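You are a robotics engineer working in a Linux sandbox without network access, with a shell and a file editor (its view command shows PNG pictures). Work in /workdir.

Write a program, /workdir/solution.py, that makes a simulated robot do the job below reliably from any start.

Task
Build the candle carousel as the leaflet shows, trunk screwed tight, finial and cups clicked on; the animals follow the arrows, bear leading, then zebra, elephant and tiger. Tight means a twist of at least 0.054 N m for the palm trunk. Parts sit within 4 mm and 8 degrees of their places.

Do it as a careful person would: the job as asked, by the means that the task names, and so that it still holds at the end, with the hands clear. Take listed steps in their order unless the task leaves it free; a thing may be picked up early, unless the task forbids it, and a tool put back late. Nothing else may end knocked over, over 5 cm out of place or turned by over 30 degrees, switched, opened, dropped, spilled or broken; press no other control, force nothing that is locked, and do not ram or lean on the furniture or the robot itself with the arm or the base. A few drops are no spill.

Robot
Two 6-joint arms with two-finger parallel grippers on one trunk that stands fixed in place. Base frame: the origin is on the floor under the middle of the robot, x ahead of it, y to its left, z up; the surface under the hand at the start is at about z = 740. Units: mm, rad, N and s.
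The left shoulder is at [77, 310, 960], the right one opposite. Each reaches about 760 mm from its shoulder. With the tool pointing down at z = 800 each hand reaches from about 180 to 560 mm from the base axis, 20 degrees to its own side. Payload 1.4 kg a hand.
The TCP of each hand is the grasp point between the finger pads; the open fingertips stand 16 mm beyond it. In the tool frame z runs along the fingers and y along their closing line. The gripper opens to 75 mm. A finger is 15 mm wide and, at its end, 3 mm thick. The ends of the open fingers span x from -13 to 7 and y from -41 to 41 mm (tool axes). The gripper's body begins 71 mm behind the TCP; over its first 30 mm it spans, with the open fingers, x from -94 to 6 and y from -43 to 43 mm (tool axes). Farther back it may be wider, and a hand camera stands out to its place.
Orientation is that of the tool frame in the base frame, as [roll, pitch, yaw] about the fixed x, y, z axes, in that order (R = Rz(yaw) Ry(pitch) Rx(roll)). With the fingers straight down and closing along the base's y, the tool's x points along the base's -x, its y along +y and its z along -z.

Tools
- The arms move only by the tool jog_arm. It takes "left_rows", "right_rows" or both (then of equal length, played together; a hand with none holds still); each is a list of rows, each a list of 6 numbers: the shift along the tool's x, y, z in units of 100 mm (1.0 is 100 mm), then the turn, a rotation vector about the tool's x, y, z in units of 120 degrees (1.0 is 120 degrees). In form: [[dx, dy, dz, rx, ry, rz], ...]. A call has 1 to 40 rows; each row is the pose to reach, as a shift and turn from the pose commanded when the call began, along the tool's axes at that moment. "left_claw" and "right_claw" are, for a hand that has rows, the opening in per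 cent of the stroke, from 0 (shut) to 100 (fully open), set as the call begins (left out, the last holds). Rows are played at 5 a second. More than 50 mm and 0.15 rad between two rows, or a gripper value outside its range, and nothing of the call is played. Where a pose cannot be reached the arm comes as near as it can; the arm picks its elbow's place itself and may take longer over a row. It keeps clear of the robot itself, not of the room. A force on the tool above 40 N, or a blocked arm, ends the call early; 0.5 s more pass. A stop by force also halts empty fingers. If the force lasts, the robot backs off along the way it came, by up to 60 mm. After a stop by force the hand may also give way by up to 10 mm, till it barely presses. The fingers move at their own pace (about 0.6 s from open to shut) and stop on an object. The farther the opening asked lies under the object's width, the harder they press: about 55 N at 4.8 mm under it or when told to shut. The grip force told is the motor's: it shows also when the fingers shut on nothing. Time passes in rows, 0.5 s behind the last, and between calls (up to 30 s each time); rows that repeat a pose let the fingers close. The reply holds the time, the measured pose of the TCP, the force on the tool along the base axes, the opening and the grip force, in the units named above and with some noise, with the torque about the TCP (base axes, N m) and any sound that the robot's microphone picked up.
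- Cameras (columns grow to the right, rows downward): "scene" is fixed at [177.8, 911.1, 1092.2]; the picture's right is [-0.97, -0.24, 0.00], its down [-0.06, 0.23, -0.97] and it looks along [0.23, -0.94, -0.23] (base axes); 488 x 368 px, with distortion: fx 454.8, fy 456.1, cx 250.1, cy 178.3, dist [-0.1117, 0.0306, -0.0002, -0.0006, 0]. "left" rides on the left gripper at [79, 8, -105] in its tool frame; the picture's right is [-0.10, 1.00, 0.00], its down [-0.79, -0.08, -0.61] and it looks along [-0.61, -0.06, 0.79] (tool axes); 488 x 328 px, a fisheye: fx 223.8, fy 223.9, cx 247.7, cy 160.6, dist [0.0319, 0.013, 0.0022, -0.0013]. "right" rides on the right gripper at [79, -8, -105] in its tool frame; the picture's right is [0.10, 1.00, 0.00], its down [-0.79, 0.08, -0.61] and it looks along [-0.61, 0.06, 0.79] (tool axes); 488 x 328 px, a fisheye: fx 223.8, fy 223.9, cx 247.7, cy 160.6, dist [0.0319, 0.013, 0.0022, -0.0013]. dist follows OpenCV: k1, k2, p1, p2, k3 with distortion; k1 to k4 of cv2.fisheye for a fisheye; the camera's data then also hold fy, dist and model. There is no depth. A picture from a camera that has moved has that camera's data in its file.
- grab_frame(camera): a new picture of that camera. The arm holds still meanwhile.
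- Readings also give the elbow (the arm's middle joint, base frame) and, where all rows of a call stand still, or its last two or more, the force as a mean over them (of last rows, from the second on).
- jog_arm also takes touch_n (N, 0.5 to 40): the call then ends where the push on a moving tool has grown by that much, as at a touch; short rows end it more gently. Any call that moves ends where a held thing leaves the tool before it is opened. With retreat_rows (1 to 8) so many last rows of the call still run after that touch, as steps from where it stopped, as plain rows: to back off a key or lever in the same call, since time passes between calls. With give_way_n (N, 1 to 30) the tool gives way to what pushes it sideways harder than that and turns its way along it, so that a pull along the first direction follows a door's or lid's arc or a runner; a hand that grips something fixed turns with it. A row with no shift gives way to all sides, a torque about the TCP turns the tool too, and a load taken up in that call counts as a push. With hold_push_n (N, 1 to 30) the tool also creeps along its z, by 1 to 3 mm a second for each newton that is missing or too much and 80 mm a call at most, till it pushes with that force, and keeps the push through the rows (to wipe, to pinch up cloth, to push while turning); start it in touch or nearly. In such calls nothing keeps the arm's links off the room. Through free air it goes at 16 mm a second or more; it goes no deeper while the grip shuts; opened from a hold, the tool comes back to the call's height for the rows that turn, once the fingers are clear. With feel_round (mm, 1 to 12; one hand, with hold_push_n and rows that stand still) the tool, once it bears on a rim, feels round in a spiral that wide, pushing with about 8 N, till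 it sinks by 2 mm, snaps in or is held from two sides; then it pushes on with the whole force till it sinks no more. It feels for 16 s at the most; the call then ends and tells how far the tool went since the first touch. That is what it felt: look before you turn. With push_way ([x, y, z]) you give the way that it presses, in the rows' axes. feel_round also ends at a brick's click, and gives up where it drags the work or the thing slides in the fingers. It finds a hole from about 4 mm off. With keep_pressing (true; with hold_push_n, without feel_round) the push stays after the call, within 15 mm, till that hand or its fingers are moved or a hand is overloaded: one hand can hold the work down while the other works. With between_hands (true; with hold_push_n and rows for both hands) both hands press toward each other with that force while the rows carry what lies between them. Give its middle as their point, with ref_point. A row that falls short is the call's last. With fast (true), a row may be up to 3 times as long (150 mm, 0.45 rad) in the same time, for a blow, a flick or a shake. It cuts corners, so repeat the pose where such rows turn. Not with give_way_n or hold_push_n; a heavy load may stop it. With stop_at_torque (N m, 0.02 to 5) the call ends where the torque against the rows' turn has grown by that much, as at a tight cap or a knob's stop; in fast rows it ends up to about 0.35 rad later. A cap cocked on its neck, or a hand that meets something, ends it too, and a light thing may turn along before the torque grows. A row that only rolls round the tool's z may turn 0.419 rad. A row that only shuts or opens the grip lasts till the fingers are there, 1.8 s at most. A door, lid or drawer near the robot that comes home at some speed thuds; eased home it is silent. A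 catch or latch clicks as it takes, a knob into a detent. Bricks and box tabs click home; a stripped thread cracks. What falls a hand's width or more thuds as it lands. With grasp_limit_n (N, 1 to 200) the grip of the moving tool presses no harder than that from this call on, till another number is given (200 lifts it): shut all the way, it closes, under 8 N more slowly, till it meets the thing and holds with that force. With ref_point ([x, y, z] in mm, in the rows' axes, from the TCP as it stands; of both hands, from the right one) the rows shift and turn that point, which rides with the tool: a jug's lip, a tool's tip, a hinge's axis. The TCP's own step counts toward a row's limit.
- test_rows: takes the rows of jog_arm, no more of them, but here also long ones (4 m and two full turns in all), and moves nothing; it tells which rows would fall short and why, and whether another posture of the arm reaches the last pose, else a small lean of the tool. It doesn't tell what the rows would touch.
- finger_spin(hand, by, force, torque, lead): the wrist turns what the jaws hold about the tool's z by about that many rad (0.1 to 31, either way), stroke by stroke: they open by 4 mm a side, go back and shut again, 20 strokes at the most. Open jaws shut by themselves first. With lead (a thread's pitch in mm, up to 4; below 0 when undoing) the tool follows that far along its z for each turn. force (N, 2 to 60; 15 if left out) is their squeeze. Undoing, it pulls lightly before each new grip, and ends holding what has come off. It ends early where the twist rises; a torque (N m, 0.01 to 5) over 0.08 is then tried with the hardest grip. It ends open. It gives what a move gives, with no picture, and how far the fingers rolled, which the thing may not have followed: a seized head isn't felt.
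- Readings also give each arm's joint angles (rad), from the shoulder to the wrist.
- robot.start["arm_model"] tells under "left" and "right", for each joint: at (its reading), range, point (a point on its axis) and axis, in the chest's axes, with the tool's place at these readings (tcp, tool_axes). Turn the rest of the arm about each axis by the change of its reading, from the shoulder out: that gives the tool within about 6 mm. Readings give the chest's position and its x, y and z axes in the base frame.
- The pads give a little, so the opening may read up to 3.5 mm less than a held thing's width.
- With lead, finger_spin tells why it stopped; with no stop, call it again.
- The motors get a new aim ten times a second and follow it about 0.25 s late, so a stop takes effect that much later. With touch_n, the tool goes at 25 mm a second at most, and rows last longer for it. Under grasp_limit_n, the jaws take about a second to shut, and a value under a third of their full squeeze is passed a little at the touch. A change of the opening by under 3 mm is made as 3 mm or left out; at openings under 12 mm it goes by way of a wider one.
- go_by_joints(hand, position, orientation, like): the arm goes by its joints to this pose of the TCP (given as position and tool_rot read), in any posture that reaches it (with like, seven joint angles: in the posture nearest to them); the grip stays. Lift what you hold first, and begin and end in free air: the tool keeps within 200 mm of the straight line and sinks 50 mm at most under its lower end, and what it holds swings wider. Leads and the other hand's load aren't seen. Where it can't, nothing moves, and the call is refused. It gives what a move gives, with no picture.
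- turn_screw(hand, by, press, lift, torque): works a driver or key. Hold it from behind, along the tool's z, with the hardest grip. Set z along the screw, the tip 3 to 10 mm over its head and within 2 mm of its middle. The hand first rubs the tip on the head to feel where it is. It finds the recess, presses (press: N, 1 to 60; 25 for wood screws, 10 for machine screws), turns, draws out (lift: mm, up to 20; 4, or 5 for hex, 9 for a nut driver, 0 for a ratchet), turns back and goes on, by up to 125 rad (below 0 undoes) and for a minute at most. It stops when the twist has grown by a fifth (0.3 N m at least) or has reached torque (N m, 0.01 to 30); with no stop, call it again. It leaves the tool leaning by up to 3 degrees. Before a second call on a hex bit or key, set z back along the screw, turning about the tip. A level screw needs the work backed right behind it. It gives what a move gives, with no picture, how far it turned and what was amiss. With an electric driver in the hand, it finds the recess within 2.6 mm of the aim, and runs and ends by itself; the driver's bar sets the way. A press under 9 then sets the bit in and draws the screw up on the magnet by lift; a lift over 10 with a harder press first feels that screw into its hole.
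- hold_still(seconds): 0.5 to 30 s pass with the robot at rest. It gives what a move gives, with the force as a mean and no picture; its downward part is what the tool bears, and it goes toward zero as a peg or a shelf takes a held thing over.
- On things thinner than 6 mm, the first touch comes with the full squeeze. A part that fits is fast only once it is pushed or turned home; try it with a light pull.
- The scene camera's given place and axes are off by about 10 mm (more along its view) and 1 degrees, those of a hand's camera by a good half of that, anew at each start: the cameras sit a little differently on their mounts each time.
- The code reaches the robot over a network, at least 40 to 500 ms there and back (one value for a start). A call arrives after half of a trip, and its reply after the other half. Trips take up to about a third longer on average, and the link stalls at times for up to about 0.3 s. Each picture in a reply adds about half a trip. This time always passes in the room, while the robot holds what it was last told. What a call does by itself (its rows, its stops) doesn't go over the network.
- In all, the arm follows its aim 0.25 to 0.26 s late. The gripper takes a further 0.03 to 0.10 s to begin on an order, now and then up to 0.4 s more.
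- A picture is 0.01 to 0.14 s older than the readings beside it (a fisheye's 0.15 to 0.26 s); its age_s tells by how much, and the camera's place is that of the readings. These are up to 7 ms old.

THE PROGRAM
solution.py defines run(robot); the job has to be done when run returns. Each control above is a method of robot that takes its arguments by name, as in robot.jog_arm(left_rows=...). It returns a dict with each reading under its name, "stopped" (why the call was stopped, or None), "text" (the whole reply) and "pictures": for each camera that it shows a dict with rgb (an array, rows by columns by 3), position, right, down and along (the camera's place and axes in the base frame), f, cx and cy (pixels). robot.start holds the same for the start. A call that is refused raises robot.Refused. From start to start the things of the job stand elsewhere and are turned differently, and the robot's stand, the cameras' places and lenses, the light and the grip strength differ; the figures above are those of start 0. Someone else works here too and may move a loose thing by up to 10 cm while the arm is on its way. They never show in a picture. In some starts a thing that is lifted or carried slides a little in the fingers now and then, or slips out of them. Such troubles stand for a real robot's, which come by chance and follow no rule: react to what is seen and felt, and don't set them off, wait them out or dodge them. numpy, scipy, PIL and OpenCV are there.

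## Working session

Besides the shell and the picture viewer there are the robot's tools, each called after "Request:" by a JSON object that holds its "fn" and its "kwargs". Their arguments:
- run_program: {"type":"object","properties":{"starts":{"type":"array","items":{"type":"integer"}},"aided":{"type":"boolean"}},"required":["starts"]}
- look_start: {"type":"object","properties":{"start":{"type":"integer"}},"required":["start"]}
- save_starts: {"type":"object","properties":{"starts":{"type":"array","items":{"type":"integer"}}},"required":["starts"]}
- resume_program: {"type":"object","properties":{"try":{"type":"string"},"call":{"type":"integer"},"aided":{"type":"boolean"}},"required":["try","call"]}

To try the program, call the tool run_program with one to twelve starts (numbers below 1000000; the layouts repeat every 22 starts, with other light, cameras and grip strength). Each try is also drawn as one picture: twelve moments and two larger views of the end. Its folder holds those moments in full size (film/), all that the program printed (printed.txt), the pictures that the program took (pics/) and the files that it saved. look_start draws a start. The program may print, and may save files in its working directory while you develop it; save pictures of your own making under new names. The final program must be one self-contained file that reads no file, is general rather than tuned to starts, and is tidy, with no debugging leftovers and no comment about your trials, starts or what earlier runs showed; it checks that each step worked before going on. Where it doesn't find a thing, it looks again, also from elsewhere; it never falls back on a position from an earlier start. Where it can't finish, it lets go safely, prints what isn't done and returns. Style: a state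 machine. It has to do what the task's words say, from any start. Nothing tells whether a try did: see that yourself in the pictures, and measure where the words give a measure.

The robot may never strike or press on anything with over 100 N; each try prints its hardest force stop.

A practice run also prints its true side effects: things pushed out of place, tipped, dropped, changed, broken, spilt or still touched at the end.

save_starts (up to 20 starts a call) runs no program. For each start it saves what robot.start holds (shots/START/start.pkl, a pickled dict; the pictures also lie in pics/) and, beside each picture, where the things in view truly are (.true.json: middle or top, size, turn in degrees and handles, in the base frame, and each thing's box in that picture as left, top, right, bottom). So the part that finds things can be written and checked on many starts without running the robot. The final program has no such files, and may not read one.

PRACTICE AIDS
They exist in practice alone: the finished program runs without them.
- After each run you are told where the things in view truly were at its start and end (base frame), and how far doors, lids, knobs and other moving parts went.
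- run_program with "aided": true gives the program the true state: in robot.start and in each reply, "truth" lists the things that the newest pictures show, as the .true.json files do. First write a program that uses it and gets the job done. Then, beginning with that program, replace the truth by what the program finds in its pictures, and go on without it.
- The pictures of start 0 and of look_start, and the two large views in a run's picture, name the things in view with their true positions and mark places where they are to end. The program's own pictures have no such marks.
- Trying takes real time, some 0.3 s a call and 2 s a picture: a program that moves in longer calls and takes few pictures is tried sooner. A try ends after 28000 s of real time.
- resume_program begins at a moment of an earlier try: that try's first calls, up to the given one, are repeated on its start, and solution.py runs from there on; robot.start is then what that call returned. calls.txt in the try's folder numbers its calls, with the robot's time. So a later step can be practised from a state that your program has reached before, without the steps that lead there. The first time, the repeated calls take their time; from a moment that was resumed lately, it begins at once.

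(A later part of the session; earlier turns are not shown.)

```bash
cd /workdir && cat src/e_fit.py src/e_paint.py
```

```text
# -------------------------------------------- fitting shapes to the pictures

SIGHT_STEPS = np.cumsum(np.r_[1.0, np.geomspace(0.9, 11, 24)])
TONES = np.array([[0.35, 0.45, 0.2], [1.3, -1.3, 0], [0.0, 1.0, -1.0]], np.float32)   # lightness and two hues
SAMPLE = 0.5                                                                          # pixels
SPREAD = np.random.default_rng(0).normal(size=(1200, 6))


def sample(image, pixels):
    pixels = pixels.astype(np.float32)
    flat = cv2.remap(image, pixels[..., 0].reshape(len(pixels), -1), pixels[..., 1].reshape(len(pixels), -1),
                     cv2.INTER_LINEAR, borderMode=cv2.BORDER_REPLICATE)
    return flat.reshape(pixels.shape[:-1] + image.shape[2:])


def in_view(shot, points):
    """Which points lie inside the picture and are not behind the hand."""
    pixels = np.round(shot.pixels(points)).astype(int)
    inside = ((pixels > 2) & (pixels < shot.lens.size - 3)).all(-1)
    pixels = np.clip(pixels, 0, shot.lens.size - 1)
    in_hand = (points - shot.tcp) @ shot.tool
    before_fingers = (norm(in_hand) < 70) & ((np.abs(in_hand[..., 1]) < shot.width / 2 + 1.5) | (in_hand[..., 0] > FINGER_FRONT))
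    return inside & (~shot.covered[pixels[..., 1], pixels[..., 0]] | before_fingers)


def unhidden(shot, points, things):
    """Which points none of the things hides."""
    seen = np.ones(len(points), bool)
    if len(points):
        sight = (points[:, None] + unit(shot.place - points)[:, None] * SIGHT_STEPS[:, None]).reshape(-1, 3)
        low, high = sight.min(0), sight.max(0)
        for thing in things:
            middle = thing.middle()
            if norm(middle - np.clip(middle, low, high)) < norm(np.ptp(thing.shape.box, axis=0)) / 2:
                seen &= thing.distance(sight, 0.1).reshape(len(points), -1).min(1) > -0.2
    return seen


def visible_edges(shot, thing, others):
    """The middles and runs of the bits of a thing's edges that a picture shows."""
    edges = thing.shape.edges
    to_camera = (shot.place - thing.position) @ thing.axes - edges[:, 0]
    facing = np.einsum("nki,ni->nk", edges[:, 2:], to_camera) > 0
    edges = edges[(facing[:, 0] != facing[:, 1]) | (facing[:, 0] & thing.shape.sharp)]
    points = thing.point(edges[:, 0])
    keep = in_view(shot, points)
    stride = keep.sum() // 260 + 1
    edges, points = edges[keep][::stride] @ thing.axes.T, points[keep][::stride]
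    keep = unhidden(shot, points + 0.3 * unit(edges[:, 2] + edges[:, 3]), [thing] + others)
    return points[keep], stride * edges[keep, 1]


class Trace:
    """How sharply a picture changes on short lines across the edges that a thing would show there."""

    def __init__(self, shot, points, runs, pivot, reach):
        sight = points.mean(0) - shot.place
        self.wobble = (0.2 + 0.002 * norm(sight)) ** 2 * np.eye(3) + 0.012 ** 2 * np.outer(sight, sight)
        pixels = shot.pixels(points)
        run = shot.pixels(points + runs / 2) - shot.pixels(points - runs / 2)
        along = unit(run)
        self.across = along[:, ::-1] * [1, -1]
        self.weights = np.minimum(norm(run), 3.0) / 3
        shifts = np.stack([((shot.pixels(points + 0.1 * e) - pixels) * self.across).sum(1) for e in np.eye(3)], 1) * 10
        self.slopes = np.hstack([shifts, np.cross(points - pivot, shifts)])
        self.offsets = np.arange(-reach, reach + SAMPLE / 2, SAMPLE)
        lines = pixels[:, None] + self.across[:, None] * self.offsets[:, None]
        colour = sum(sample(shot.rgb, lines + k * along[:, None]).astype(np.float32) for k in (-1, 0, 1)) / 3
        change = norm(ndimage.gaussian_filter1d(np.log(colour + 25) @ TONES.T, 1.3, axis=1, order=1)) / SAMPLE
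        self.strength = change / (change + 0.07)
        self.strength[sample(shot.covered.view(np.uint8), lines) > shot.covered.view(np.uint8)[
            tuple(np.round(pixels[:, ::-1]).astype(int).T)][:, None]] = 0.2
        middle = self.strength[:, 1:-1]
        rise, fall = middle - self.strength[:, :-2], middle - self.strength[:, 2:]
        clarity = ((rise > 0) & (fall >= 0)) * np.clip(middle - 0.15, 0, 0.45) / 0.45
        peaks = np.arange(len(middle))[:, None], np.argsort(-clarity, axis=1)[:, :int(reach / 3) + 2]
        self.clarity, rise, fall = clarity[peaks], rise[peaks], fall[peaks]
        self.places = self.offsets[peaks[1] + 1] + SAMPLE / 2 * np.clip((rise - fall) / np.maximum(rise + fall, 1e-6), -1, 1)

    def scores(self, steps, blur):
        """How well the edges would lie after each of some small moves."""
        table = ndimage.gaussian_filter1d(self.strength, blur / SAMPLE, axis=1)
        table -= ndimage.gaussian_filter1d(self.strength, (2 * blur + 1.5) / SAMPLE, axis=1)
        rows = np.arange(len(table))[::2]
        index = (steps @ self.slopes[rows].T / SAMPLE).astype(np.float32) + np.float32(len(self.offsets) / 2)
        return table.take(index.clip(0, len(self.offsets) - 1).astype(np.int32) + rows * len(self.offsets)) @ self.weights[rows]

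    def nearest(self, step, width):
        """For each line the offset of the edge nearest to where a move puts it, and how clear that edge is."""
        merit = self.clarity * np.exp(-0.5 * ((self.places - (self.slopes @ step)[:, None]) / width) ** 2)
        best = np.arange(len(merit)), merit.argmax(1)
        return self.places[best], merit[best]

    def equations(self, step, width):
        """Normal equations for the move, from the edges nearest to where a move puts them."""
        offsets, merit = self.nearest(step, width)
        weighted = self.slopes.T * merit * self.weights / 0.6 ** 2
        return weighted @ self.slopes, weighted @ offsets


def refine(traces, step, stiffness, total):
    """Pulls a move onto the edges, each picture being allowed to sit a little off; gives merit, move and stiffness."""
    own = np.zeros((len(traces), 6))
    for width in (1.5, 1.0, 0.8):
        normals, targets = map(np.array, zip(*(t.equations(step + o, width) for t, o in zip(traces, own))))
        give = np.linalg.inv(normals[:, :3, :3] + np.linalg.inv([t.wobble for t in traces]))
        ease = normals[:, :, :3] @ give
        normal = (normals - ease @ normals[:, :3]).sum(0) + stiffness
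        step = np.linalg.solve(normal, (targets - np.matvec(ease, targets[:, :3])).sum(0) - stiffness @ total)
        own[:, :3] = np.matvec(give, targets[:, :3] - normals[:, :3] @ step)
    return sum(t.nearest(step + o, 0.8)[1] @ t.weights for t, o in zip(traces, own)), step, normal


def doubt(shift, turn_z=0.0, rise=None, tilt=0.0):
    """A covariance of a pose: shifts in mm, turns in rad."""
    return np.diag([shift, shift, shift if rise is None else rise, tilt, tilt, turn_z]) ** 2 + 1e-10 * np.eye(6)


def fit(thing, shots, prior, others=(), pivot=None):
    """The pose near a thing's own that suits the pictures best.

    The result carries its covariance and its match: the share of its edges that the pictures bear out.
    """
    pivot = thing.middle() if pivot is None else pivot
    root, stiffness = np.linalg.cholesky(prior), np.linalg.inv(prior)
    total, posed = np.zeros(6), thing.moved()
    posed.match, posed.evidence, posed.covariance = 0.0, 0.0, prior
    for search in (1.0, 0.25, 0.0):
        centre = pivot + total[:3]
        traces = []
        for shot in shots:
            points, runs = visible_edges(shot, posed, list(others))
            if len(points) >= 8:
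                scale = shot.lens.focal[0] / norm(points - shot.place).min()
                swing = np.sqrt(prior.diagonal()[:3].max() + prior.diagonal()[3:].max() * norm(points - centre).max() ** 2)
                traces.append(Trace(shot, points, runs, centre, np.ceil(4 + min(2.5 * search * swing * scale, 26))))
        if not traces:
            return posed
        starts = [np.zeros(6)]
        if search:
            steps = search * SPREAD[:int(search * len(SPREAD))] @ root.T
            lines = np.vstack([t.slopes for t in traces])
            apart = lines.T @ lines / len(lines)
            scores = sum(t.scores(steps, np.clip(search * np.sqrt(np.trace(apart @ prior)) / 5, 0.4, 1.5)) for t in traces)
            for _ in range(5 if search == 1 else 2):
                starts.append(steps[np.argmax(scores)])
                scores[((steps - starts[-1]) @ apart * (steps - starts[-1])).sum(1) < 1.5] = -np.inf
        merit, step, normal = max((refine(traces, start, stiffness, total) for start in starts),
                                  key=lambda r: r[0] * (1 - 0.01 * (total + r[1]) @ stiffness @ (total + r[1])))
        total += step
        posed = thing.moved(pivot + total[:3] + turn(total[3:]) @ (thing.position - pivot), turn(total[3:]) @ thing.axes)
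        posed.evidence = sum(t.weights.sum() for t in traces)
        posed.match, posed.covariance = merit / posed.evidence, np.linalg.inv(normal)
    return posed


def best_fit(guesses, shots, others=(), pivot=None):
    """Fits poses, each with its doubt; a later one has to suit clearly better to be taken."""
    best = None
    for pose, prior in guesses:
        seen = fit(pose, shots, prior, others, pivot)
        if best is None or seen.match > best.match + 0.05:
            best = seen
    return best

# ------------------------------------------------------------------ colours

HUES = np.array([[1 / 3, 1 / 3, 1 / 3], [0.98, -1.26, 0.23], [0, 1, -1]], np.float32)   # lightness, redness, yellowness

# Ranges of these three, counted from the table's own.
PAINTS = {"table": ((-1.2, 0.5), (-0.06, 0.07), (-0.09, 0.09)),
          "white": ((0.0, 1.5), (-0.07, 0.04), (-0.1, -0.02)),
          "grey": ((-1.2, 0.45), (-0.09, 0.02), (-0.25, -0.09)),
          "pine": ((-0.5, 0.6), (0.03, 0.12), (0.12, 0.3)),
          "brass": ((-1.7, 1.0), (-0.15, 0.17), (0.33, 1.8)),
          "brown": ((-1.7, 0.0), (0.14, 0.35), (-0.02, 0.44)),
          "orange": ((-1.4, 0.5), (0.33, 0.53), (0.36, 1.5)),
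          "red": ((-1.5, 0.3), (0.5, 1.5), (-0.1, 0.5)),
          "green": ((-1.7, 0.2), (-1.2, -0.3), (0.15, 1.0))}
PAINT_NUMBER = {paint: k + 1 for k, paint in enumerate(PAINTS)}


def hues(rgb):
    return np.log(rgb.astype(np.float32) + 8) @ HUES.T


def table_hue(shots):
    """The colour of the table in one camera's pictures: the commonest that is nearly grey."""
    points = np.stack(np.meshgrid(np.arange(300, 640, 8.0), np.arange(-440, 220, 8.0), TABLE), -1).reshape(-1, 3)
    seen = np.vstack([hues(sample(s.rgb, s.pixels(points)))[in_view(s, points) & (unit(s.place - points)[:, 2] > 0.45)]
                      for s in shots])
    hue = np.array([0, -0.2, 0.11])
    for width in (0.2, 0.12, 0.07, 0.05):
        hue = np.median(seen[norm((seen - hue)[:, 1:]) < width], 0)
    return hue


def paint_numbers(shot):
    """For each pixel the number of its paint, or 0."""
    if shot.paints is None:
        colours = hues(cv2.GaussianBlur(shot.rgb.astype(np.float32), (0, 0), 0.8)) - shot.calibration.table_hue.astype(np.float32)
        shot.paints = np.zeros(shot.rgb.shape[:2], np.uint8)
        for paint, ranges in PAINTS.items():
            shot.paints[cv2.inRange(colours, *np.transpose(ranges)) > 0] = PAINT_NUMBER[paint]
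        shot.paints[shot.paints == PAINT_NUMBER["table"]] = 0
        smooth = ndimage.gaussian_gradient_magnitude(colours[..., 0], 1.0) < 0.022
        patches, count = ndimage.label(ndimage.binary_opening(smooth & (cv2.inRange(colours, *np.transpose(PAINTS["table"])) > 0),
                                                              iterations=2))
        plain = np.bincount(patches.ravel(), norm(colours[..., 1:]).ravel() < 0.035)
        is_table = (plain > 400) & (plain > 0.25 * np.bincount(patches.ravel())) & (np.arange(count + 1) > 0)
        grown = ndimage.binary_dilation(is_table[patches], iterations=4, mask=norm(colours[..., 1:]) < 0.04)
        shot.paints[grown] = PAINT_NUMBER["table"]
    return shot.paints


def votes(shots, points, numbers=paint_numbers):
    """For each paint the share of the pictures that show it at some points; near and steep views count more."""
    flat = points.reshape(-1, 3).astype(np.float32)
    tally = np.zeros((len(PAINTS) + 1, len(flat)), np.float32)
    for shot in shots:
        sight = flat - shot.place.astype(np.float32)
        weights = (200 * sight[:, 2] / norm(sight) ** 2) ** 2
        rows = np.flatnonzero((weights > 0.03) & (sight[:, 2] < -30))
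        pixels = np.round(shot.lens.pixels(sight[rows] @ shot.axes.astype(np.float32))).astype(int)
        inside = ((pixels >= 0) & (pixels < shot.lens.size)).all(1)
        rows, (u, v) = rows[inside], pixels[inside].T
        tally[numbers(shot)[v, u], rows] += weights[rows] * ~shot.covered[v, u]
    return dict(zip(PAINTS, (tally[1:] / (tally.sum(0) + 0.05)).reshape(-1, *points.shape[:-1])))
```

```bash
cd /workdir && cat src/e_see.py src/f_arm.py
```

```text
# ------------------------------------------------------------ finding things

ANIMALS = ("bear", "zebra", "elephant", "tiger")
PAINTS_OF = {"base": ["brown"], "rack": ["pine"], "turntable": ["pine", "brass"], "fan": ["pine", "red"], "crown": ["green"],
             "trunk": ["brown"], "candle": ["red"], "collar": ["brass"], "finial": ["brass"], "cup": ["brass"],
             "bear": ["brown"], "zebra": ["white"], "elephant": ["grey"], "tiger": ["orange"]}
FALLEN = {"collar": [90], "cup": [67, 108, 180], "finial": [85], "candle": [90], "trunk": [90],
          **{name: [-87, 87] for name in ANIMALS}}   # the tilts, in degrees, at which a part can rest beside upright
TOPS = {"rack": [RACK_TOP, RACK_FLOOR], "base": [BASE_TOP], "turntable": [DISC_TOP]}
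FOURFOLD = ("base", "turntable")


def resting(name, spot, axes, floor=TABLE):
    """A part lying or standing on a floor with its middle over a spot."""
    thing = Thing(name, [0, 0, 0], axes)
    return thing.moved(np.r_[spot[:2] - thing.middle()[:2], floor - thing.bounds()[0][2] - 1])


def is_round(name, axes):
    """Whether a part that rests so looks the same from all sides."""
    return name not in ANIMALS + FOURFOLD + ("rack",) and abs(axes[2, 2]) > 0.98


def nearest_shots(shots, point, count):
    seeing = [shot for shot in shots if in_view(shot, point[None])[0]]
    return sorted(seeing, key=lambda shot: norm(shot.place - point))[:count]


def floors_at(spot, things):
    """The heights on which something could rest at a spot."""
    floors, bare = [], True
    for thing in things:
        if thing.name in TOPS:
            gap = thing.distance(np.array([[*spot[:2], thing.position[2] + 6]]), 10)[0]
            floors += [thing.position[2] + top for top in TOPS[thing.name] if gap < 5]
            bare &= gap > -5
    return floors + [TABLE] * bool(bare)


@cache
def template(name, tilt):
    """Points on top of a resting part, and points in a band around it."""
    thing = resting(name, np.zeros(2), rot_x(np.radians(tilt)), 0.0)
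    low, high = thing.bounds()
    cell = np.sqrt(np.prod((high - low)[:2])) / 10
    pad = 3 * cell + 4
    grid = np.stack(np.meshgrid(*(np.arange(a - pad, b + pad, cell) for a, b in zip(low[:2], high)),
                                np.arange(1, high[2], 1.5), indexing="ij"), -1)
    inside = thing.distance(grid.reshape(-1, 3), 5).reshape(grid.shape[:3]) < 0.8
    tops = np.concatenate([grid[:, :, 0, :2], (inside * grid[..., 2]).max(2, keepdims=True) - 2], -1)
    off = ndimage.distance_transform_edt(~inside.any(2)) * cell
    band = tops[(off > 3) & (off < 4 + 2 * cell)]
    band[:, 2] = np.median(tops[off == 0, 2])
    return tops[off == 0], band


def silhouette(shot, things):
    mask = np.zeros(shot.rgb.shape[:2], np.uint8)
    for thing in things:
        for skin in thing.shape.skins:
            cv2.fillConvexPoly(mask, np.int32(16 * cv2.convexHull(np.float32(shot.pixels(thing.point(skin))))), 1, shift=4)
    return mask


def overlap(thing, shots):
    """How well a thing's outline and the patch of its paint cover each other in some pictures, from 0 to 1."""
    shares = []
    for shot in shots:
        outline = silhouette(shot, [thing])
        around = cv2.distanceTransform(1 - outline, cv2.DIST_L2, 3) < 0.4 * np.sqrt(outline.sum())
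        painted = sum(paint_numbers(shot) == PAINT_NUMBER[paint] for paint in PAINTS_OF[thing.name]).astype(np.uint8)
        painted = cv2.erode(cv2.dilate(painted, disc(3)), disc(2))[around & ~shot.covered] > 0
        inside = outline[around & ~shot.covered] > 0
        shares.append((painted & inside).sum() / max((painted | inside).sum(), 1))
    return np.median(shares) if shares else 0.0


class Chart:
    """Which paints the pictures agree on, over a patch of the table and at several heights."""

    CELL = np.array([3.0, 3.0, 8.0])

    def __init__(self, shots, low, high):
        self.shots = shots
        self.corner = np.r_[low, TABLE + 5]
        self.grid = np.stack(np.meshgrid(*map(np.arange, self.corner, np.r_[high, TABLE + 62], self.CELL), indexing="ij"), -1)
        self.votes = votes(shots, self.grid)

    def covers(self, point):
        return (point[:2] > self.corner[:2] + 15).all() and (point[:2] < self.grid[-1, -1, 0, :2] - 15).all()

    def field(self, name, known):
        """The votes for a part's paints, but for those that known things account for."""
        field = sum(self.votes[paint] for paint in PAINTS_OF[name])
        for thing in known:
            if set(PAINTS_OF[thing.name]) & set(PAINTS_OF[name]):
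                outline = cv2.convexHull(((thing.point(thing.shape.skin) - self.corner) / self.CELL)[:, 1::-1].round().astype(np.int32))
                field[ndimage.binary_dilation(cv2.fillConvexPoly(np.zeros(field.shape[:2], np.uint8), outline, 1))] = 0
        return field

    def peaks(self, field, size, count):
        """The middles of the strongest patches of some size."""
        blur = [size / 4 / self.CELL[0]] * 2 + [0]
        height = (ndimage.gaussian_filter(field, blur) - ndimage.gaussian_filter(field, np.multiply(blur, 2.2))).max(2)
        top = (height == ndimage.maximum_filter(height, int(size / self.CELL[0]) | 1)) & (height > 0.04)
        return self.grid[top][np.argsort(-height[top])[:count], 0]

    def poses(self, name, field, spot, known):
        """The ways a part could rest near a spot, each with how well the paints bear it out."""
        rng, found = np.random.default_rng(0), []
        for tilt in [0] + FALLEN.get(name, []):
            on, band = template(name, tilt)
            points, size = np.vstack([on, band]), np.ptp(on[:, :2])
            weights = np.r_[np.full(len(on), 1 / len(on)), np.full(len(band), -1 / len(band))]
            yaws = [0.0] if is_round(name, rot_x(np.radians(tilt))) or name in FOURFOLD else QUARTERS
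            for floor in floors_at(spot, known):
                for yaw in yaws:
                    best = np.r_[spot[:2], yaw]
                    for spread in (1.0, 0.4, 0.15):
                        tries = best + spread * rng.uniform(-1, 1, (100, 3)) * [size / 4, size / 4, 0.7 * (len(yaws) > 1)]
                        places = points @ rot_z(tries[:, 2]).mT + np.insert(tries[:, None, :2], 2, floor, axis=2)
                        cells = np.clip(np.round((places - self.corner) / self.CELL).astype(int), 0, np.array(field.shape) - 1)
                        scores = field[tuple(np.moveaxis(cells, -1, 0))] @ weights
                        best = tries[scores.argmax()]
                    pose = resting(name, best, rot_z(best[2]) @ rot_x(np.radians(tilt)), floor)
                    found.append((scores.max() * (1 if (tilt == 0) != (name == "finial") else 0.7), pose))
        return sorted(found, key=lambda pair: -pair[0])

    def find(self, names, known, rise=0.5):
        """The parts of these names that can be made out beside the known things."""
        sightings = []
        for name in dict.fromkeys(names):
            field = self.field(name, known)
            alike = sum(PAINTS_OF[other] == PAINTS_OF[name] for other in names)
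            size = np.sqrt(np.prod(np.ptp(template(name, 0)[0][:, :2], axis=0)))
            spots = [self.poses(name, field, spot, known)[:4] for spot in self.peaks(field, size, alike + 10)]
            for poses in sorted(spots, key=lambda poses: -poses[0][0])[:alike + 3]:
                if name in FOURFOLD:
                    poses = [(poses[0][0], poses[0][1].moved(axes=rot_z(yaw))) for yaw in np.arange(8) * np.pi / 16]
                for score, pose in poses:
                    if score > max(0.7 * poses[0][0], 0.4 * max(other[0][0] for other in spots), 0.1):
                        prior = doubt(2.5, 0.0 if is_round(name, pose.axes) else 0.07 if name in TOPS else 0.2, rise)
                        shots = nearest_shots(self.shots, pose.middle(), 6)
                        seen = fit(pose, shots, prior, known)
                        seen.floor = pose.bounds()[0][2] + 1
                        seen.score = overlap(seen, shots)
                        seen.merit = seen.match + seen.score - 0.1 * (pose.axes[2, 2] < 0.98 and name != "finial")
                        sightings.append(seen)
        self.sightings = sightings  # DBG
        return assign(names, [seen for seen in sightings if seen.match > 0.4])


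def assign(names, sightings):
    """The best choice of one sighting for each name, no two of them at one place."""
    places = []
    for seen in sorted(sightings, key=lambda seen: -seen.merit):
        place = next((p for p in places if norm((p[0].middle() - seen.middle())[:2]) < 17), None)
        if place is None:
            places.append(place := [])
        place.append(seen)
    table = [[next((seen for seen in place if seen.name == name), None) for place in places] for name in names]
    gains = np.array([[max(seen.merit - 0.9, 0) if seen else 0 for seen in row] for row in table])
    return [table[i][j] for i, j in zip(*optimize.linear_sum_assignment(gains, maximize=True)) if gains[i, j] > 0]


def refit_all(things, shots, rise):
    for thing in things:
        prior = doubt(2, 0.0 if is_round(thing.name, thing.axes) else 0.05, rise)
        thing.take(fit(thing, nearest_shots(shots, thing.middle(), 8), prior, [t for t in things if t is not thing]))


def level_by(things, shots, calibrations):
    """Levels the arms' frames by where things were found to rest, and sets those on their floors."""
    floors = np.array([thing.floor for thing in things])
    feet = np.array([[*thing.middle()[:2], thing.bounds()[0][2] + 1] for thing in things])
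    level(shots, calibrations, feet - np.outer(floors - TABLE, UP))
    for thing in things:
        thing.position = thing.position + (thing.floor - thing.bounds()[0][2] - 1) * UP
    refit_all(things, shots, 0.3)


class Clutter:
    """Whatever the pictures show on and beside the table that is no part of the job."""

    CELL, LOW_THINGS = 6.0, 130.0
    CORNER, END = np.array([60.0, -690.0, TABLE + 2]), np.array([900.0, 660.0, TABLE + 480])

    def __init__(self, shots, things):
        def numbers(shot):
            return np.where(cv2.dilate(silhouette(shot, things), disc(4)), PAINT_NUMBER["table"], paint_numbers(shot))

        xs, ys, zs = map(np.arange, self.CORNER, self.END, [self.CELL] * 3)
        levels = np.arange(0, 170, 12.0)
        seen = votes(shots, np.stack(np.meshgrid(xs, ys, zs[0] + levels, indexing="ij"), -1), numbers)
        through = seen.pop("table")
        bare = through[..., 0] > 0.3
        front = np.argmax(bare[:, np.abs(ys) < 400].mean(1) > 0.7)
        wall = np.argmax(bare[front + 5:front + 65].mean(0) > 0.5)
        self.front = xs[front]
        taken = ndimage.binary_opening(~bare, np.ones((3, 3)), border_value=1)
        taken[:front + 3] = taken[:, :wall + 2] = False
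        blobs, count = ndimage.label(taken)
        taken &= (ndimage.mean(sum(seen.values())[..., 0], blobs, range(count + 1)) > 0.15)[blobs]
        blocked = np.cumprod(through < 0.4, 2).sum(2) * taken
        tall = ndimage.binary_opening(blocked == len(levels), np.ones((5, 5)), border_value=1) & taken
        tall &= (xs > self.front + 390)[:, None]
        tall = ndimage.binary_propagation(tall & (xs > self.front + 520)[:, None], mask=tall)
        self.heights = ndimage.grey_dilation(np.minimum(12.0 * blocked, self.LOW_THINGS), 3)
        self.heights[ndimage.binary_dilation(tall, iterations=2, mask=taken)] = self.heights[:, :wall] = np.inf
        self.field = np.float32(ndimage.distance_transform_edt(zs - TABLE > self.heights[..., None]) - 0.5) * self.CELL

    def distance(self, points, limit):
        cells = ((points - self.CORNER) / self.CELL).clip(0, np.array(self.field.shape) - 1).T
        distance = self.field[tuple(np.int32(cells + 0.5))].astype(float)
        near = distance < limit + self.CELL
        distance[near] = ndimage.map_coordinates(self.field, cells[:, near], order=1)
        return np.minimum(distance, limit)

# -------------------------------------------------------------------- arms

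STIFFNESS = np.array([82, 100, 60, 9, 9, 6.5])           # of the joints' motors, N m per rad
FRICTION = np.array([5, 9, 12, 13, 7, 6]) * 1e-3         # how far a moving joint usually trails its aim, rad
STEP = np.array([0.8, 0.9, 1.0, 1.2, 1.5, 3.0]) * 1e-3   # smaller joint moves are not worth trying
FIRST_JOINT = np.eye(6)[0]


class Trouble(Exception):
    """A step did not go as it should."""


class Link:
    """The robot's controls; keeps the arms' readings and counts the clicks that were heard."""

    def __init__(self, robot):
        self.robot, self.clicks = robot, 0
        self.arms = [Arm(self, side) for side in SIDES]
        for arm in self.arms:
            arm.read(robot.start)

    def call(self, control, **arguments):
        try:
            reply = getattr(self.robot, control)(**arguments)
        except self.robot.Refused as refusal:
            raise Trouble(f"{control} was refused: {refusal}") from refusal
        if "t" in reply:
            self.clicks += "snap" in (reply.get("heard") or "")
            for arm in self.arms:
                arm.read(reply)
        return reply


class Arm:
    """Moves one hand to true poses, making up for its calibration, softness and friction."""

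    def __init__(self, link, side):
        self.link, self.side, self.calibration = link, side, Calibration(side)
        self.joints, self.goal, self.play = None, None, 0.0
        self.lag = np.array([-FRICTION, FRICTION]) / 2
        self.way = np.zeros(6, int)
        self.held = None   # the part in the fingers, placed in the tool's axes

    def read(self, reply):
        q, way = reply[self.side + "_joint angles"], 1 if self.side == "right" else -1
        joints = np.array([way * q[0], q[1], q[3] - np.pi / 2, q[4] - np.pi / 2, -way * (q[5] - np.pi / 2), -way * q[6]])
        if self.joints is None:
            self.joints, self.aim = joints, joints
        self.play = np.clip(self.play - (joints[0] - self.joints[0]), -PLAY, PLAY)
        self.joints, self.width = joints, reply[self.side + "_width"]
        self.force = np.array(reply[self.side + "_contact_force"])  # DBG
        self.locate()

    def locate(self):
        self.true_joints = self.calibration.true_joints(self.joints + FIRST_JOINT * self.play)
        self.tcp, self.tool = self.calibration.forward(self.true_joints)

    def load(self):
        """The held part at its place in the room."""
        return self.held.moved(self.tcp + self.tool @ self.held.position, self.tool @ self.held.axes)

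    def solve(self, positions, axes):
        """True joint angles for poses, and whether the arm gets there."""
        joints, reach = self.calibration.inverse(np.asarray(positions, float), axes)
        return joints, (reach > 1.5) & (travel_left(joints - self.calibration.values[:6]) > 0.04)

    def line(self, position, axes, pace):
        """True joint angles along a straight line to a pose, in steps of pace mm."""
        twist = turn_between(self.tool, axes)
        count = int(max(1, np.ceil(norm(position - self.tcp) / pace), np.ceil(norm(twist) / 0.1)))
        shares = np.arange(1, count + 1)[:, None] / count
        path, reached = self.solve(self.tcp + (position - self.tcp) * shares, turn(twist * shares) @ self.tool)
        if not reached[-1]:
            raise Trouble(f"the {self.side} hand cannot reach {np.round(position)}")
        return path

    def drive(self, aims, opening=None):
        """Plays motor aims, in rows that the robot takes."""
        claw = {} if opening is None else {self.side + "_claw": float(np.clip(opening / 0.75, 0, 100))}
        aims = in_steps(self.side, np.vstack([self.aim, aims]), 45, 0.14)
        for first in range(0, len(aims), 40):
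            origin, axes = forward(self.side, self.aim)
            places, tools = forward(self.side, aims[first:first + 40])
            rows = np.c_[(places - origin) @ axes / 100, turn_between(np.eye(3), axes.T @ tools) / np.radians(120)]
            reply = self.link.call("jog_arm", **{self.side + "_rows": rows.tolist()}, **claw)
            self.aim = aims[first:first + 40][-1]
            if reply["stopped"] or "out of reach" in reply["text"]:
                self.aim, self.goal = self.joints, (self.tcp, self.tool)
                raise Trouble(reply["stopped"] or f"a pose was out of the {self.side} hand's reach")

    def give(self, true_joints, push):
        """How far the motors' aims must lead for the tool to push down with so many newtons."""
        return -push * jacobian(self.side, true_joints)[..., 2, :] / 1000 * (1 / STIFFNESS + SAG)

    def follow(self, path, push=0.0, learn=True):
        """Goes through true joint angles, each joint led by its friction, and pushing down with so many newtons."""
        self.goal = self.calibration.forward(path[-1])
        at, aim, aims, moved = self.joints + FIRST_JOINT * self.play, self.aim, [], np.zeros(6, bool)
        for wanted in self.calibration.motor_joints(path):
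            moving = np.abs(wanted - at) > STEP
            self.way = np.where(moving, wanted > at, self.way)
            lead = self.lag[self.way, range(6)] + FIRST_JOINT * (2 * self.way - 1) * PLAY
            at, aim, moved = np.where(moving, wanted, at), np.where(moving, wanted + lead, aim), moved | moving
            aims.append(aim)
        if push:
            aims = list(np.array(aims) + self.give(path, push)) + aims[-1:]
        self.drive(aims + aims[-1:])
        if learn and not push:
            seen = np.clip(self.aim - self.joints, -3 * FRICTION, 3 * FRICTION)
            self.lag[self.way, range(6)] += 0.4 * moved * (seen - self.lag[self.way, range(6)])

    def glide(self, position, axes=None, pace=15.0, learn=True):
        self.follow(self.line(position, self.goal[1] if axes is None else axes, pace), learn=learn)

    def settle(self, tolerance, tries=3):
        goal = self.goal
        for _ in range(tries):
            if norm((goal[0] - self.tcp) * [1, 1, 0.5]) > tolerance:
                self.glide(*goal)
        return self.tcp - goal[0]

    def relax(self):
        """Takes back whatever the motors lead by beyond their friction."""
        easy = np.clip(self.aim, self.joints - 0.7 * FRICTION, self.joints + 0.7 * FRICTION)
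        self.drive(np.linspace(self.aim, easy, 4)[[1, 2, 3, 3]])

    def grip(self, opening):
        self.drive([self.aim], opening)

    def anchor(self):
        """Commands the pose that the hand has, in free air, by the robot's own means, so that the motors' aim is known."""
        aim = self.joints
        position, axes = forward(self.side, aim)
        self.link.call("go_by_joints", hand=self.side, position=position.tolist(),
                       orientation=Rotation.from_matrix(axes).as_euler("xyz").tolist())
        self.aim, self.goal = aim, (self.tcp, self.tool)

    def swing(self, position, axes):
        """Goes straight by its joints to a pose, high over everything."""
        self.follow(in_steps(self.side, [self.true_joints, self.solve(position, axes)[0]], 44, 0.13), learn=False)

    def look(self):
        picture = self.link.call("grab_frame", camera=self.side)["pictures"][self.side]
        joints = joints_of_picture(self.side, picture) + FIRST_JOINT * self.play
        return Shot(picture["rgb"], Lens(picture), self.calibration, joints, self.width)


def in_steps(side, corners, shift, swing):
    """Joint angles on the way from the first of some corners through the others, in bounded steps of the tool."""
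    steps = []
    for start, end in zip(corners, corners[1:]):
        count = 1
        while True:
            between = np.linspace(start, end, count + 1)
            places, tools = forward(side, between)
            excess = max(norm(np.diff(places, axis=0)).max() / shift, norm(turn_between(tools[:-1], tools[1:])).max() / swing)
            if excess <= 1:
                break
            count = int(np.ceil(count * excess))
        steps.append(between[1:])
    return np.vstack(steps)
```

```bash
cd /workdir && cat src/g_room.py
```

```text
# ---------------------------------------------------------- room for the arms

AMPLE = 20.0   # gaps wider than this all count the same, mm
WIDE_OPEN = 75.0


def row_of_balls(start, end, count, radius):
    return np.c_[np.linspace(start, end, count), np.full(count, radius)]


def finger_balls():
    """Small balls over the finger on the tool's +y side, when it is shut."""
    balls = []
    for z in (14.5, 10, 5, -1, -8, -16, -25, -35, -45, -54):
        back, thick = (np.interp(-z, -FINGER[:, 0], FINGER[:, k]) for k in (1, 2))
        count = int(np.ceil((FINGER_FRONT - back) / (8 - min(z, 0) / 4))) + 1
        balls.append(row_of_balls([back + 1.5, thick - 1.5, z], [FINGER_FRONT - 1.5, thick - 1.5, z], count, 1.5))
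        if z < -5:
            balls.append(row_of_balls([back + 1.5, 1.5, z], [FINGER_FRONT - 1.5, 1.5, z], 2, 1.5))
    return np.vstack(balls)


FINGER_BALLS = finger_balls()
PALM_BALLS = np.vstack([row_of_balls([-82, y, -72], [-6, y, -72], 5, 14) for y in (-32, -11, 11, 32)]
                       + [row_of_balls([-44, 0, -100], [-44, 0, -190], 5, 31), [-82, 0, -98, 20],
                          row_of_balls([-5, 0, -123], [62, 0, -123], 7, 8)])
CAMERA_BALLS = np.array([[0, -4, -9, 15.5], [2, 0, -20, 17], [0, 4, -9, 15.5]])


def hand_balls(side, width):
    """Balls (x, y, z, radius) that fill a hand, in the tool's axes; the camera's come last."""
    finger = FINGER_BALLS + [0, width / 2, 0, 0]
    return np.vstack([finger, finger * [1, -1, 1, 1], PALM_BALLS, CAMERA_BALLS + np.r_[MOUNT[side][0], 0]])


def link_balls(side, joints):
    """Centres and radii of balls that fill the wrist motor, the forearm and the upper arm."""
    origins, joint_axes, _, _ = chain(side, joints)
    shoulder, elbow, hinge, wrist = np.moveaxis(origins[:, 1:5], 1, 0)
    centres = [wrist + 48 * joint_axes[:, 4], *np.linspace(hinge, elbow, 7), *np.linspace(elbow, shoulder, 6)[1:-1]]
    return np.stack(centres, 1), np.r_[38.0, [46] * 11]


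BODY = [Thing("body", [65, 0, 450], shape=Shape(block(200, 880, 400, plain=True)))] + [
    Thing("shoulder", SHOULDER[side] - [0, 0, 110], shape=Shape(rod(66, 160, plain=True))) for side in SIDES]
PARK, PARK_AXES = {"right": np.array([280.0, -320, 1000]), "left": np.array([280.0, 380, 1000])}, tool_axes(0.0, 0.26)
IDLE_HAND = {side: Thing("hand", PARK[other] + PARK_AXES @ [5, 0, 16], PARK_AXES @ DOWN, Shape(block(200, 125, 260, plain=True)))
             for side, other in zip(SIDES, SIDES[::-1])}
HANDY_RANGE, FAR_RANGE = 460.0, 495.0   # of the base from the right shoulder; beyond the second its far studs are out of reach


def range_of(position):
    return norm((position - SHOULDER["right"])[..., :2])


def wind_up(arm, joints, push):
    """How poor postures are for pushing down: the motors' aim must lead far, and yet be a pose that the robot takes."""
    aims = joints + arm.give(joints, push)
    tcp, tool = forward(arm.side, aims)
    balls = hand_balls(arm.side, 20)[2 * len(FINGER_BALLS):]
    links, link_radii = link_balls(arm.side, aims)
    centres = np.concatenate([tcp[:, None], tcp[:, None] + balls[:, :3] @ tool.mT, links[:, :8]], 1)
    gaps = BODY[0].distance(centres.reshape(-1, 3), 80).reshape(centres.shape[:2]) - np.r_[55, balls[:, 3], link_radii[:8]]
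    allowed = (gaps > 8).all(1) & (travel_left(aims - arm.calibration.values[:6]) > 0.05)
    return np.where(allowed, (norm(tcp - forward(arm.side, joints)[0]) / 160) ** 2, np.inf)


class Room:
    """The things on the table, and the room that they leave the arms; an arm is parked while the other works."""

    def __init__(self, arms):
        self.arms, self.things, self.clutter, self.fetched = arms, [], None, []

    def named(self, name):
        return [thing for thing in self.things if thing.name == name]

    def carousel(self):
        return [thing for thing in self.things if thing.seat or thing.name == "base"]

    def correct(self, thing, seen):
        """Takes note of where a thing was seen; the carousel moves as a whole."""
        if thing not in self.carousel():
            return thing.take(seen)
        base = self.named("base")[0]
        base.position = base.position + (seen.position - thing.position) * [1, 1, 0]
        if thing is base:
            base.axes = rot_z(seen.yaw())
        elif thing.name == "turntable":
            thing.seat.yaw = seen.yaw() - base.yaw()
        for part in sorted(self.things, key=lambda part: part.position[2]):
            if part.seat:
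                part.take(part.seat.thing())

    def leeway(self, points, skip=()):
        """How far some points on the table lie from everything else."""
        flat = np.c_[points.reshape(-1, 3)[:, :2], np.full(points.size // 3, TABLE + 5)]
        distance = np.minimum(flat[:, 0] - self.clutter.front, 90)
        for thing in [self.clutter] + self.things:
            if thing not in skip:
                distance = thing.distance(flat, distance.clip(0))
        return distance.reshape(points.shape[:-1])

    def free_spots(self, part):
        """Some handy places on the table where a part can rest with room about it, off the way that the base may be drawn."""
        grid = np.stack(np.meshgrid(np.arange(240, 520, 15.0), np.arange(-450, 220, 15.0), TABLE), -1).reshape(-1, 3)
        base = self.named("base")[0].position
        drawn = base - max(range_of(base) - HANDY_RANGE, 0) * unit((base - SHOULDER["right"]) * [1, 1, 0])
        leeway = np.minimum(self.leeway(grid, [part]), norm(grid - drawn) - 115) - np.ptp(part.shape.box[:, :2], axis=0).max() / 2
        cramped = np.where(leeway > 12, 5 * np.maximum(55 - leeway, 0), np.inf)
        wishes = [(340, -320), (350, -130), (350, 0), (350, 160), (480, -330)]
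        return grid[sorted({(norm(grid[:, :2] - wish) + cramped).argmin() for wish in wishes})]

    def gaps(self, arm, joints, width, load=None, skip=()):
        """For rows of true joint angles: each ball's gap to the nearest obstacle, and the gap it needs at least."""
        tcp, tool = arm.calibration.forward(joints)
        balls = hand_balls(arm.side, width)
        count = len(balls)
        if load is not None:
            balls = np.vstack([balls, np.c_[load.point(load.shape.skin), np.zeros(len(load.shape.skin))]])
        links, link_radii = link_balls(arm.side, joints)
        centres = np.concatenate([tcp[:, None] + balls[:, :3] @ tool.mT, links[:, :8]], 1)
        radii = np.r_[balls[:, 3], link_radii[:8]]
        points, limit = centres.reshape(-1, 3), np.tile(radii + AMPLE, len(joints))
        distance = np.minimum(points[:, 2] - TABLE, limit)
        for thing in BODY + [IDLE_HAND[arm.side], self.clutter] + self.things:
            if thing not in skip:
                distance = thing.distance(points, distance.clip(0))
        gaps = distance.reshape(len(joints), -1) - radii
        own_arm = (norm(centres[:, count - 2, None] - links[:, 2:]) - link_radii[2:]).min(1) - radii[count - 2]
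        gaps[:, count - 2] = np.minimum(gaps[:, count - 2], own_arm)
        return gaps, np.r_[np.interp(norm(balls[:, :3]), [15, 60, 130], [1.0, 2.5, 3.5]), [3.0] * 8]

    def clear(self, arm, joints, width, load=None, skip=(), margin=0.0):
        gaps, least = self.gaps(arm, joints, width, load, skip)
        return (gaps > np.maximum(least, margin)).all(1)

    def rate(self, arm, positions, axes, width, skip=(), push=0.0):
        """How awkward poses are for an arm: infinite where they are out of reach, have no room or cannot push so hard."""
        joints, reach = arm.calibration.inverse(positions, axes)
        travel = travel_left(joints - arm.calibration.values[:6])
        cost = np.where((reach > 4) & (travel > 0.08), 0.0, np.inf)
        if push:
            cost[np.isfinite(cost)] = wind_up(arm, joints[np.isfinite(cost)], push)
        usable = np.flatnonzero(np.isfinite(cost))
        for rows in np.array_split(usable, len(usable) // 400 + 1) if len(usable) else ():
            gaps, least = self.gaps(arm, joints[rows], width, skip=skip)
            tight = (np.maximum(1 - gaps / (4.5 * least), 0) ** 2).sum(1)
            strain = (3 * np.exp(-reach[rows] / 12) + 3 * np.exp(-travel[rows] / 0.15)
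                      + 0.3 * joints[rows, 5] ** 2 + 0.8 * joints[rows, 4] ** 2)
            cost[rows] += np.where((gaps > least).all(1), 2 * np.sqrt(tight) + strain, np.inf)
        return cost

    def viewpoints(self, arm, target, count):
        """Poses from which a hand's camera sees a point, from sides as different as can be."""
        yaws = bearing(target - SHOULDER[arm.side]) + np.linspace(-1.2, 1.2, 5)
        yaw, pitch, roll, back = map(np.ravel, np.meshgrid(yaws, [-0.3, 0.1, 0.5, 0.9], [-0.4, 0, 0.4], [110, 160, 220]))
        axes = tool_axes(yaw, pitch, roll)
        places = target - back[:, None] * axes[..., 2]
        sights = unit(places + axes @ MOUNT[arm.side][0] - target)
        costs = self.rate(arm, places, axes, WIDE_OPEN) + back / 50 + 8 * np.maximum(0.7 - sights[:, 2], 0)
        costs[(places[:, 2] < TABLE + 90) | ~self.clear(arm, arm.solve(places, axes)[0], WIDE_OPEN, margin=16)] = np.inf
        chosen = []
        while len(chosen) < count and np.isfinite(costs.min()):
            chosen.append(costs.argmin())
            costs += 6 * np.exp(-(norm(sights - sights[chosen[-1]]) / 0.4) ** 2)
        return [(places[row], axes[row]) for row in sorted(chosen, key=lambda row: yaw[row])]


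class Route:
    """A way for an arm, with what it holds, to a goal past all obstacles; the farther from its ends, the more room it keeps."""

    LEVERS = np.array([500, 500, 350, 240, 170, 100])   # mm per rad of each joint

    def __init__(self, room, arm, goal, width):
        self.arm, self.ends = arm, np.array([arm.true_joints, goal])
        self.gaps = partial(room.gaps, arm, width=width, load=arm.held)
        gaps, least = self.gaps(self.ends)
        self.floor = np.minimum(least, gaps - 0.5)
        self.places, self.tools = arm.calibration.forward(self.ends)

    def free_run(self, *corners):
        """The postures along straight joint moves as far as there is room, and whether that is to the end."""
        path = in_steps(self.arm.side, corners, 9, 0.06)
        places, tools = self.arm.calibration.forward(path)
        apart = norm(places[:, None] - self.places) + 70 * norm(norm(tools[:, None] - self.tools))
        need = np.minimum((self.floor + 0.14 * apart[..., None]).min(1), 12)
        free = np.logical_and.accumulate((self.gaps(path)[0] > need).all(1))
        return path[free], free[-1]

    def over_the_top(self):
        """Straight across, or up, across and down, no higher than need be."""
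        near = norm(self.places[1] - self.places[0]) < 130
        for level in TABLE + np.r_[[0] * bool(near), 60:330:30]:
            rises = np.maximum(level - self.places[:, 2], 0)[:, None] * np.linspace(0, 1, 5)[:, None, None] * UP
            joints, reached = self.arm.solve(self.places + rises, self.tools)
            corners = [self.ends[0], *joints[1:, 0], *joints[:0:-1, 1], self.ends[1]]
            if reached[1:][rises[1:, :, 2] > 0].all() and self.free_run(*corners)[1]:
                return corners
        return None

    def by_search(self):
        """Grows a tree of free moves from each end, at random, till the two meet."""
        rng, trees = np.random.default_rng(), [[[end]] for end in self.ends]

        def grow(tree, wish):
            branch = min(tree, key=lambda branch: norm((branch[-1] - wish) * self.LEVERS))
            path, arrived = self.free_run(branch[-1], wish)
            if len(path):
                tree.append(branch + [path[-1 if arrived else len(path) * 3 // 4]])
            return arrived

        for attempt in range(1200):
            own, other = trees[attempt % 2], trees[1 - attempt % 2]
            place, tool = self.arm.calibration.forward(own[rng.integers(len(own))][-1])
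            size, count = rng.choice([25, 60, 140]), len(own)
            wish, reached = self.arm.solve(place + size * (rng.normal(size=3) + 0.6 * UP), turn(rng.normal(size=3) * size / 350) @ tool)
            if reached:
                grow(own, wish)
            if len(own) > count and grow(other, own[-1][-1]):
                return self.shortened(trees[0][-1] + trees[1][-1][-2::-1])
        raise Trouble(f"no way for the {self.arm.side} hand")

    def shortened(self, corners):
        if len(corners) < 3:
            return corners
        skip = next((k for k in range(len(corners) - 1, 1, -1) if self.free_run(corners[0], corners[k])[1]), 1)
        return corners[:1] + self.shortened(corners[skip:])

    def path(self):
        """True joint angles in rows that are the shorter, the less room there is."""
        path = in_steps(self.arm.side, self.over_the_top() or self.by_search(), 5, 0.02)
        places, tools = self.arm.calibration.forward(path)
        steps = np.maximum(norm(np.diff(places, axis=0)), 200 * norm(norm(np.diff(tools, axis=0))))
        rows = np.cumsum(steps / np.clip(1.8 * self.gaps(path[1:])[0].min(1), 10, 36))
        return path[np.r_[np.flatnonzero(np.diff(np.floor(rows))) + 1, -1]]
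```

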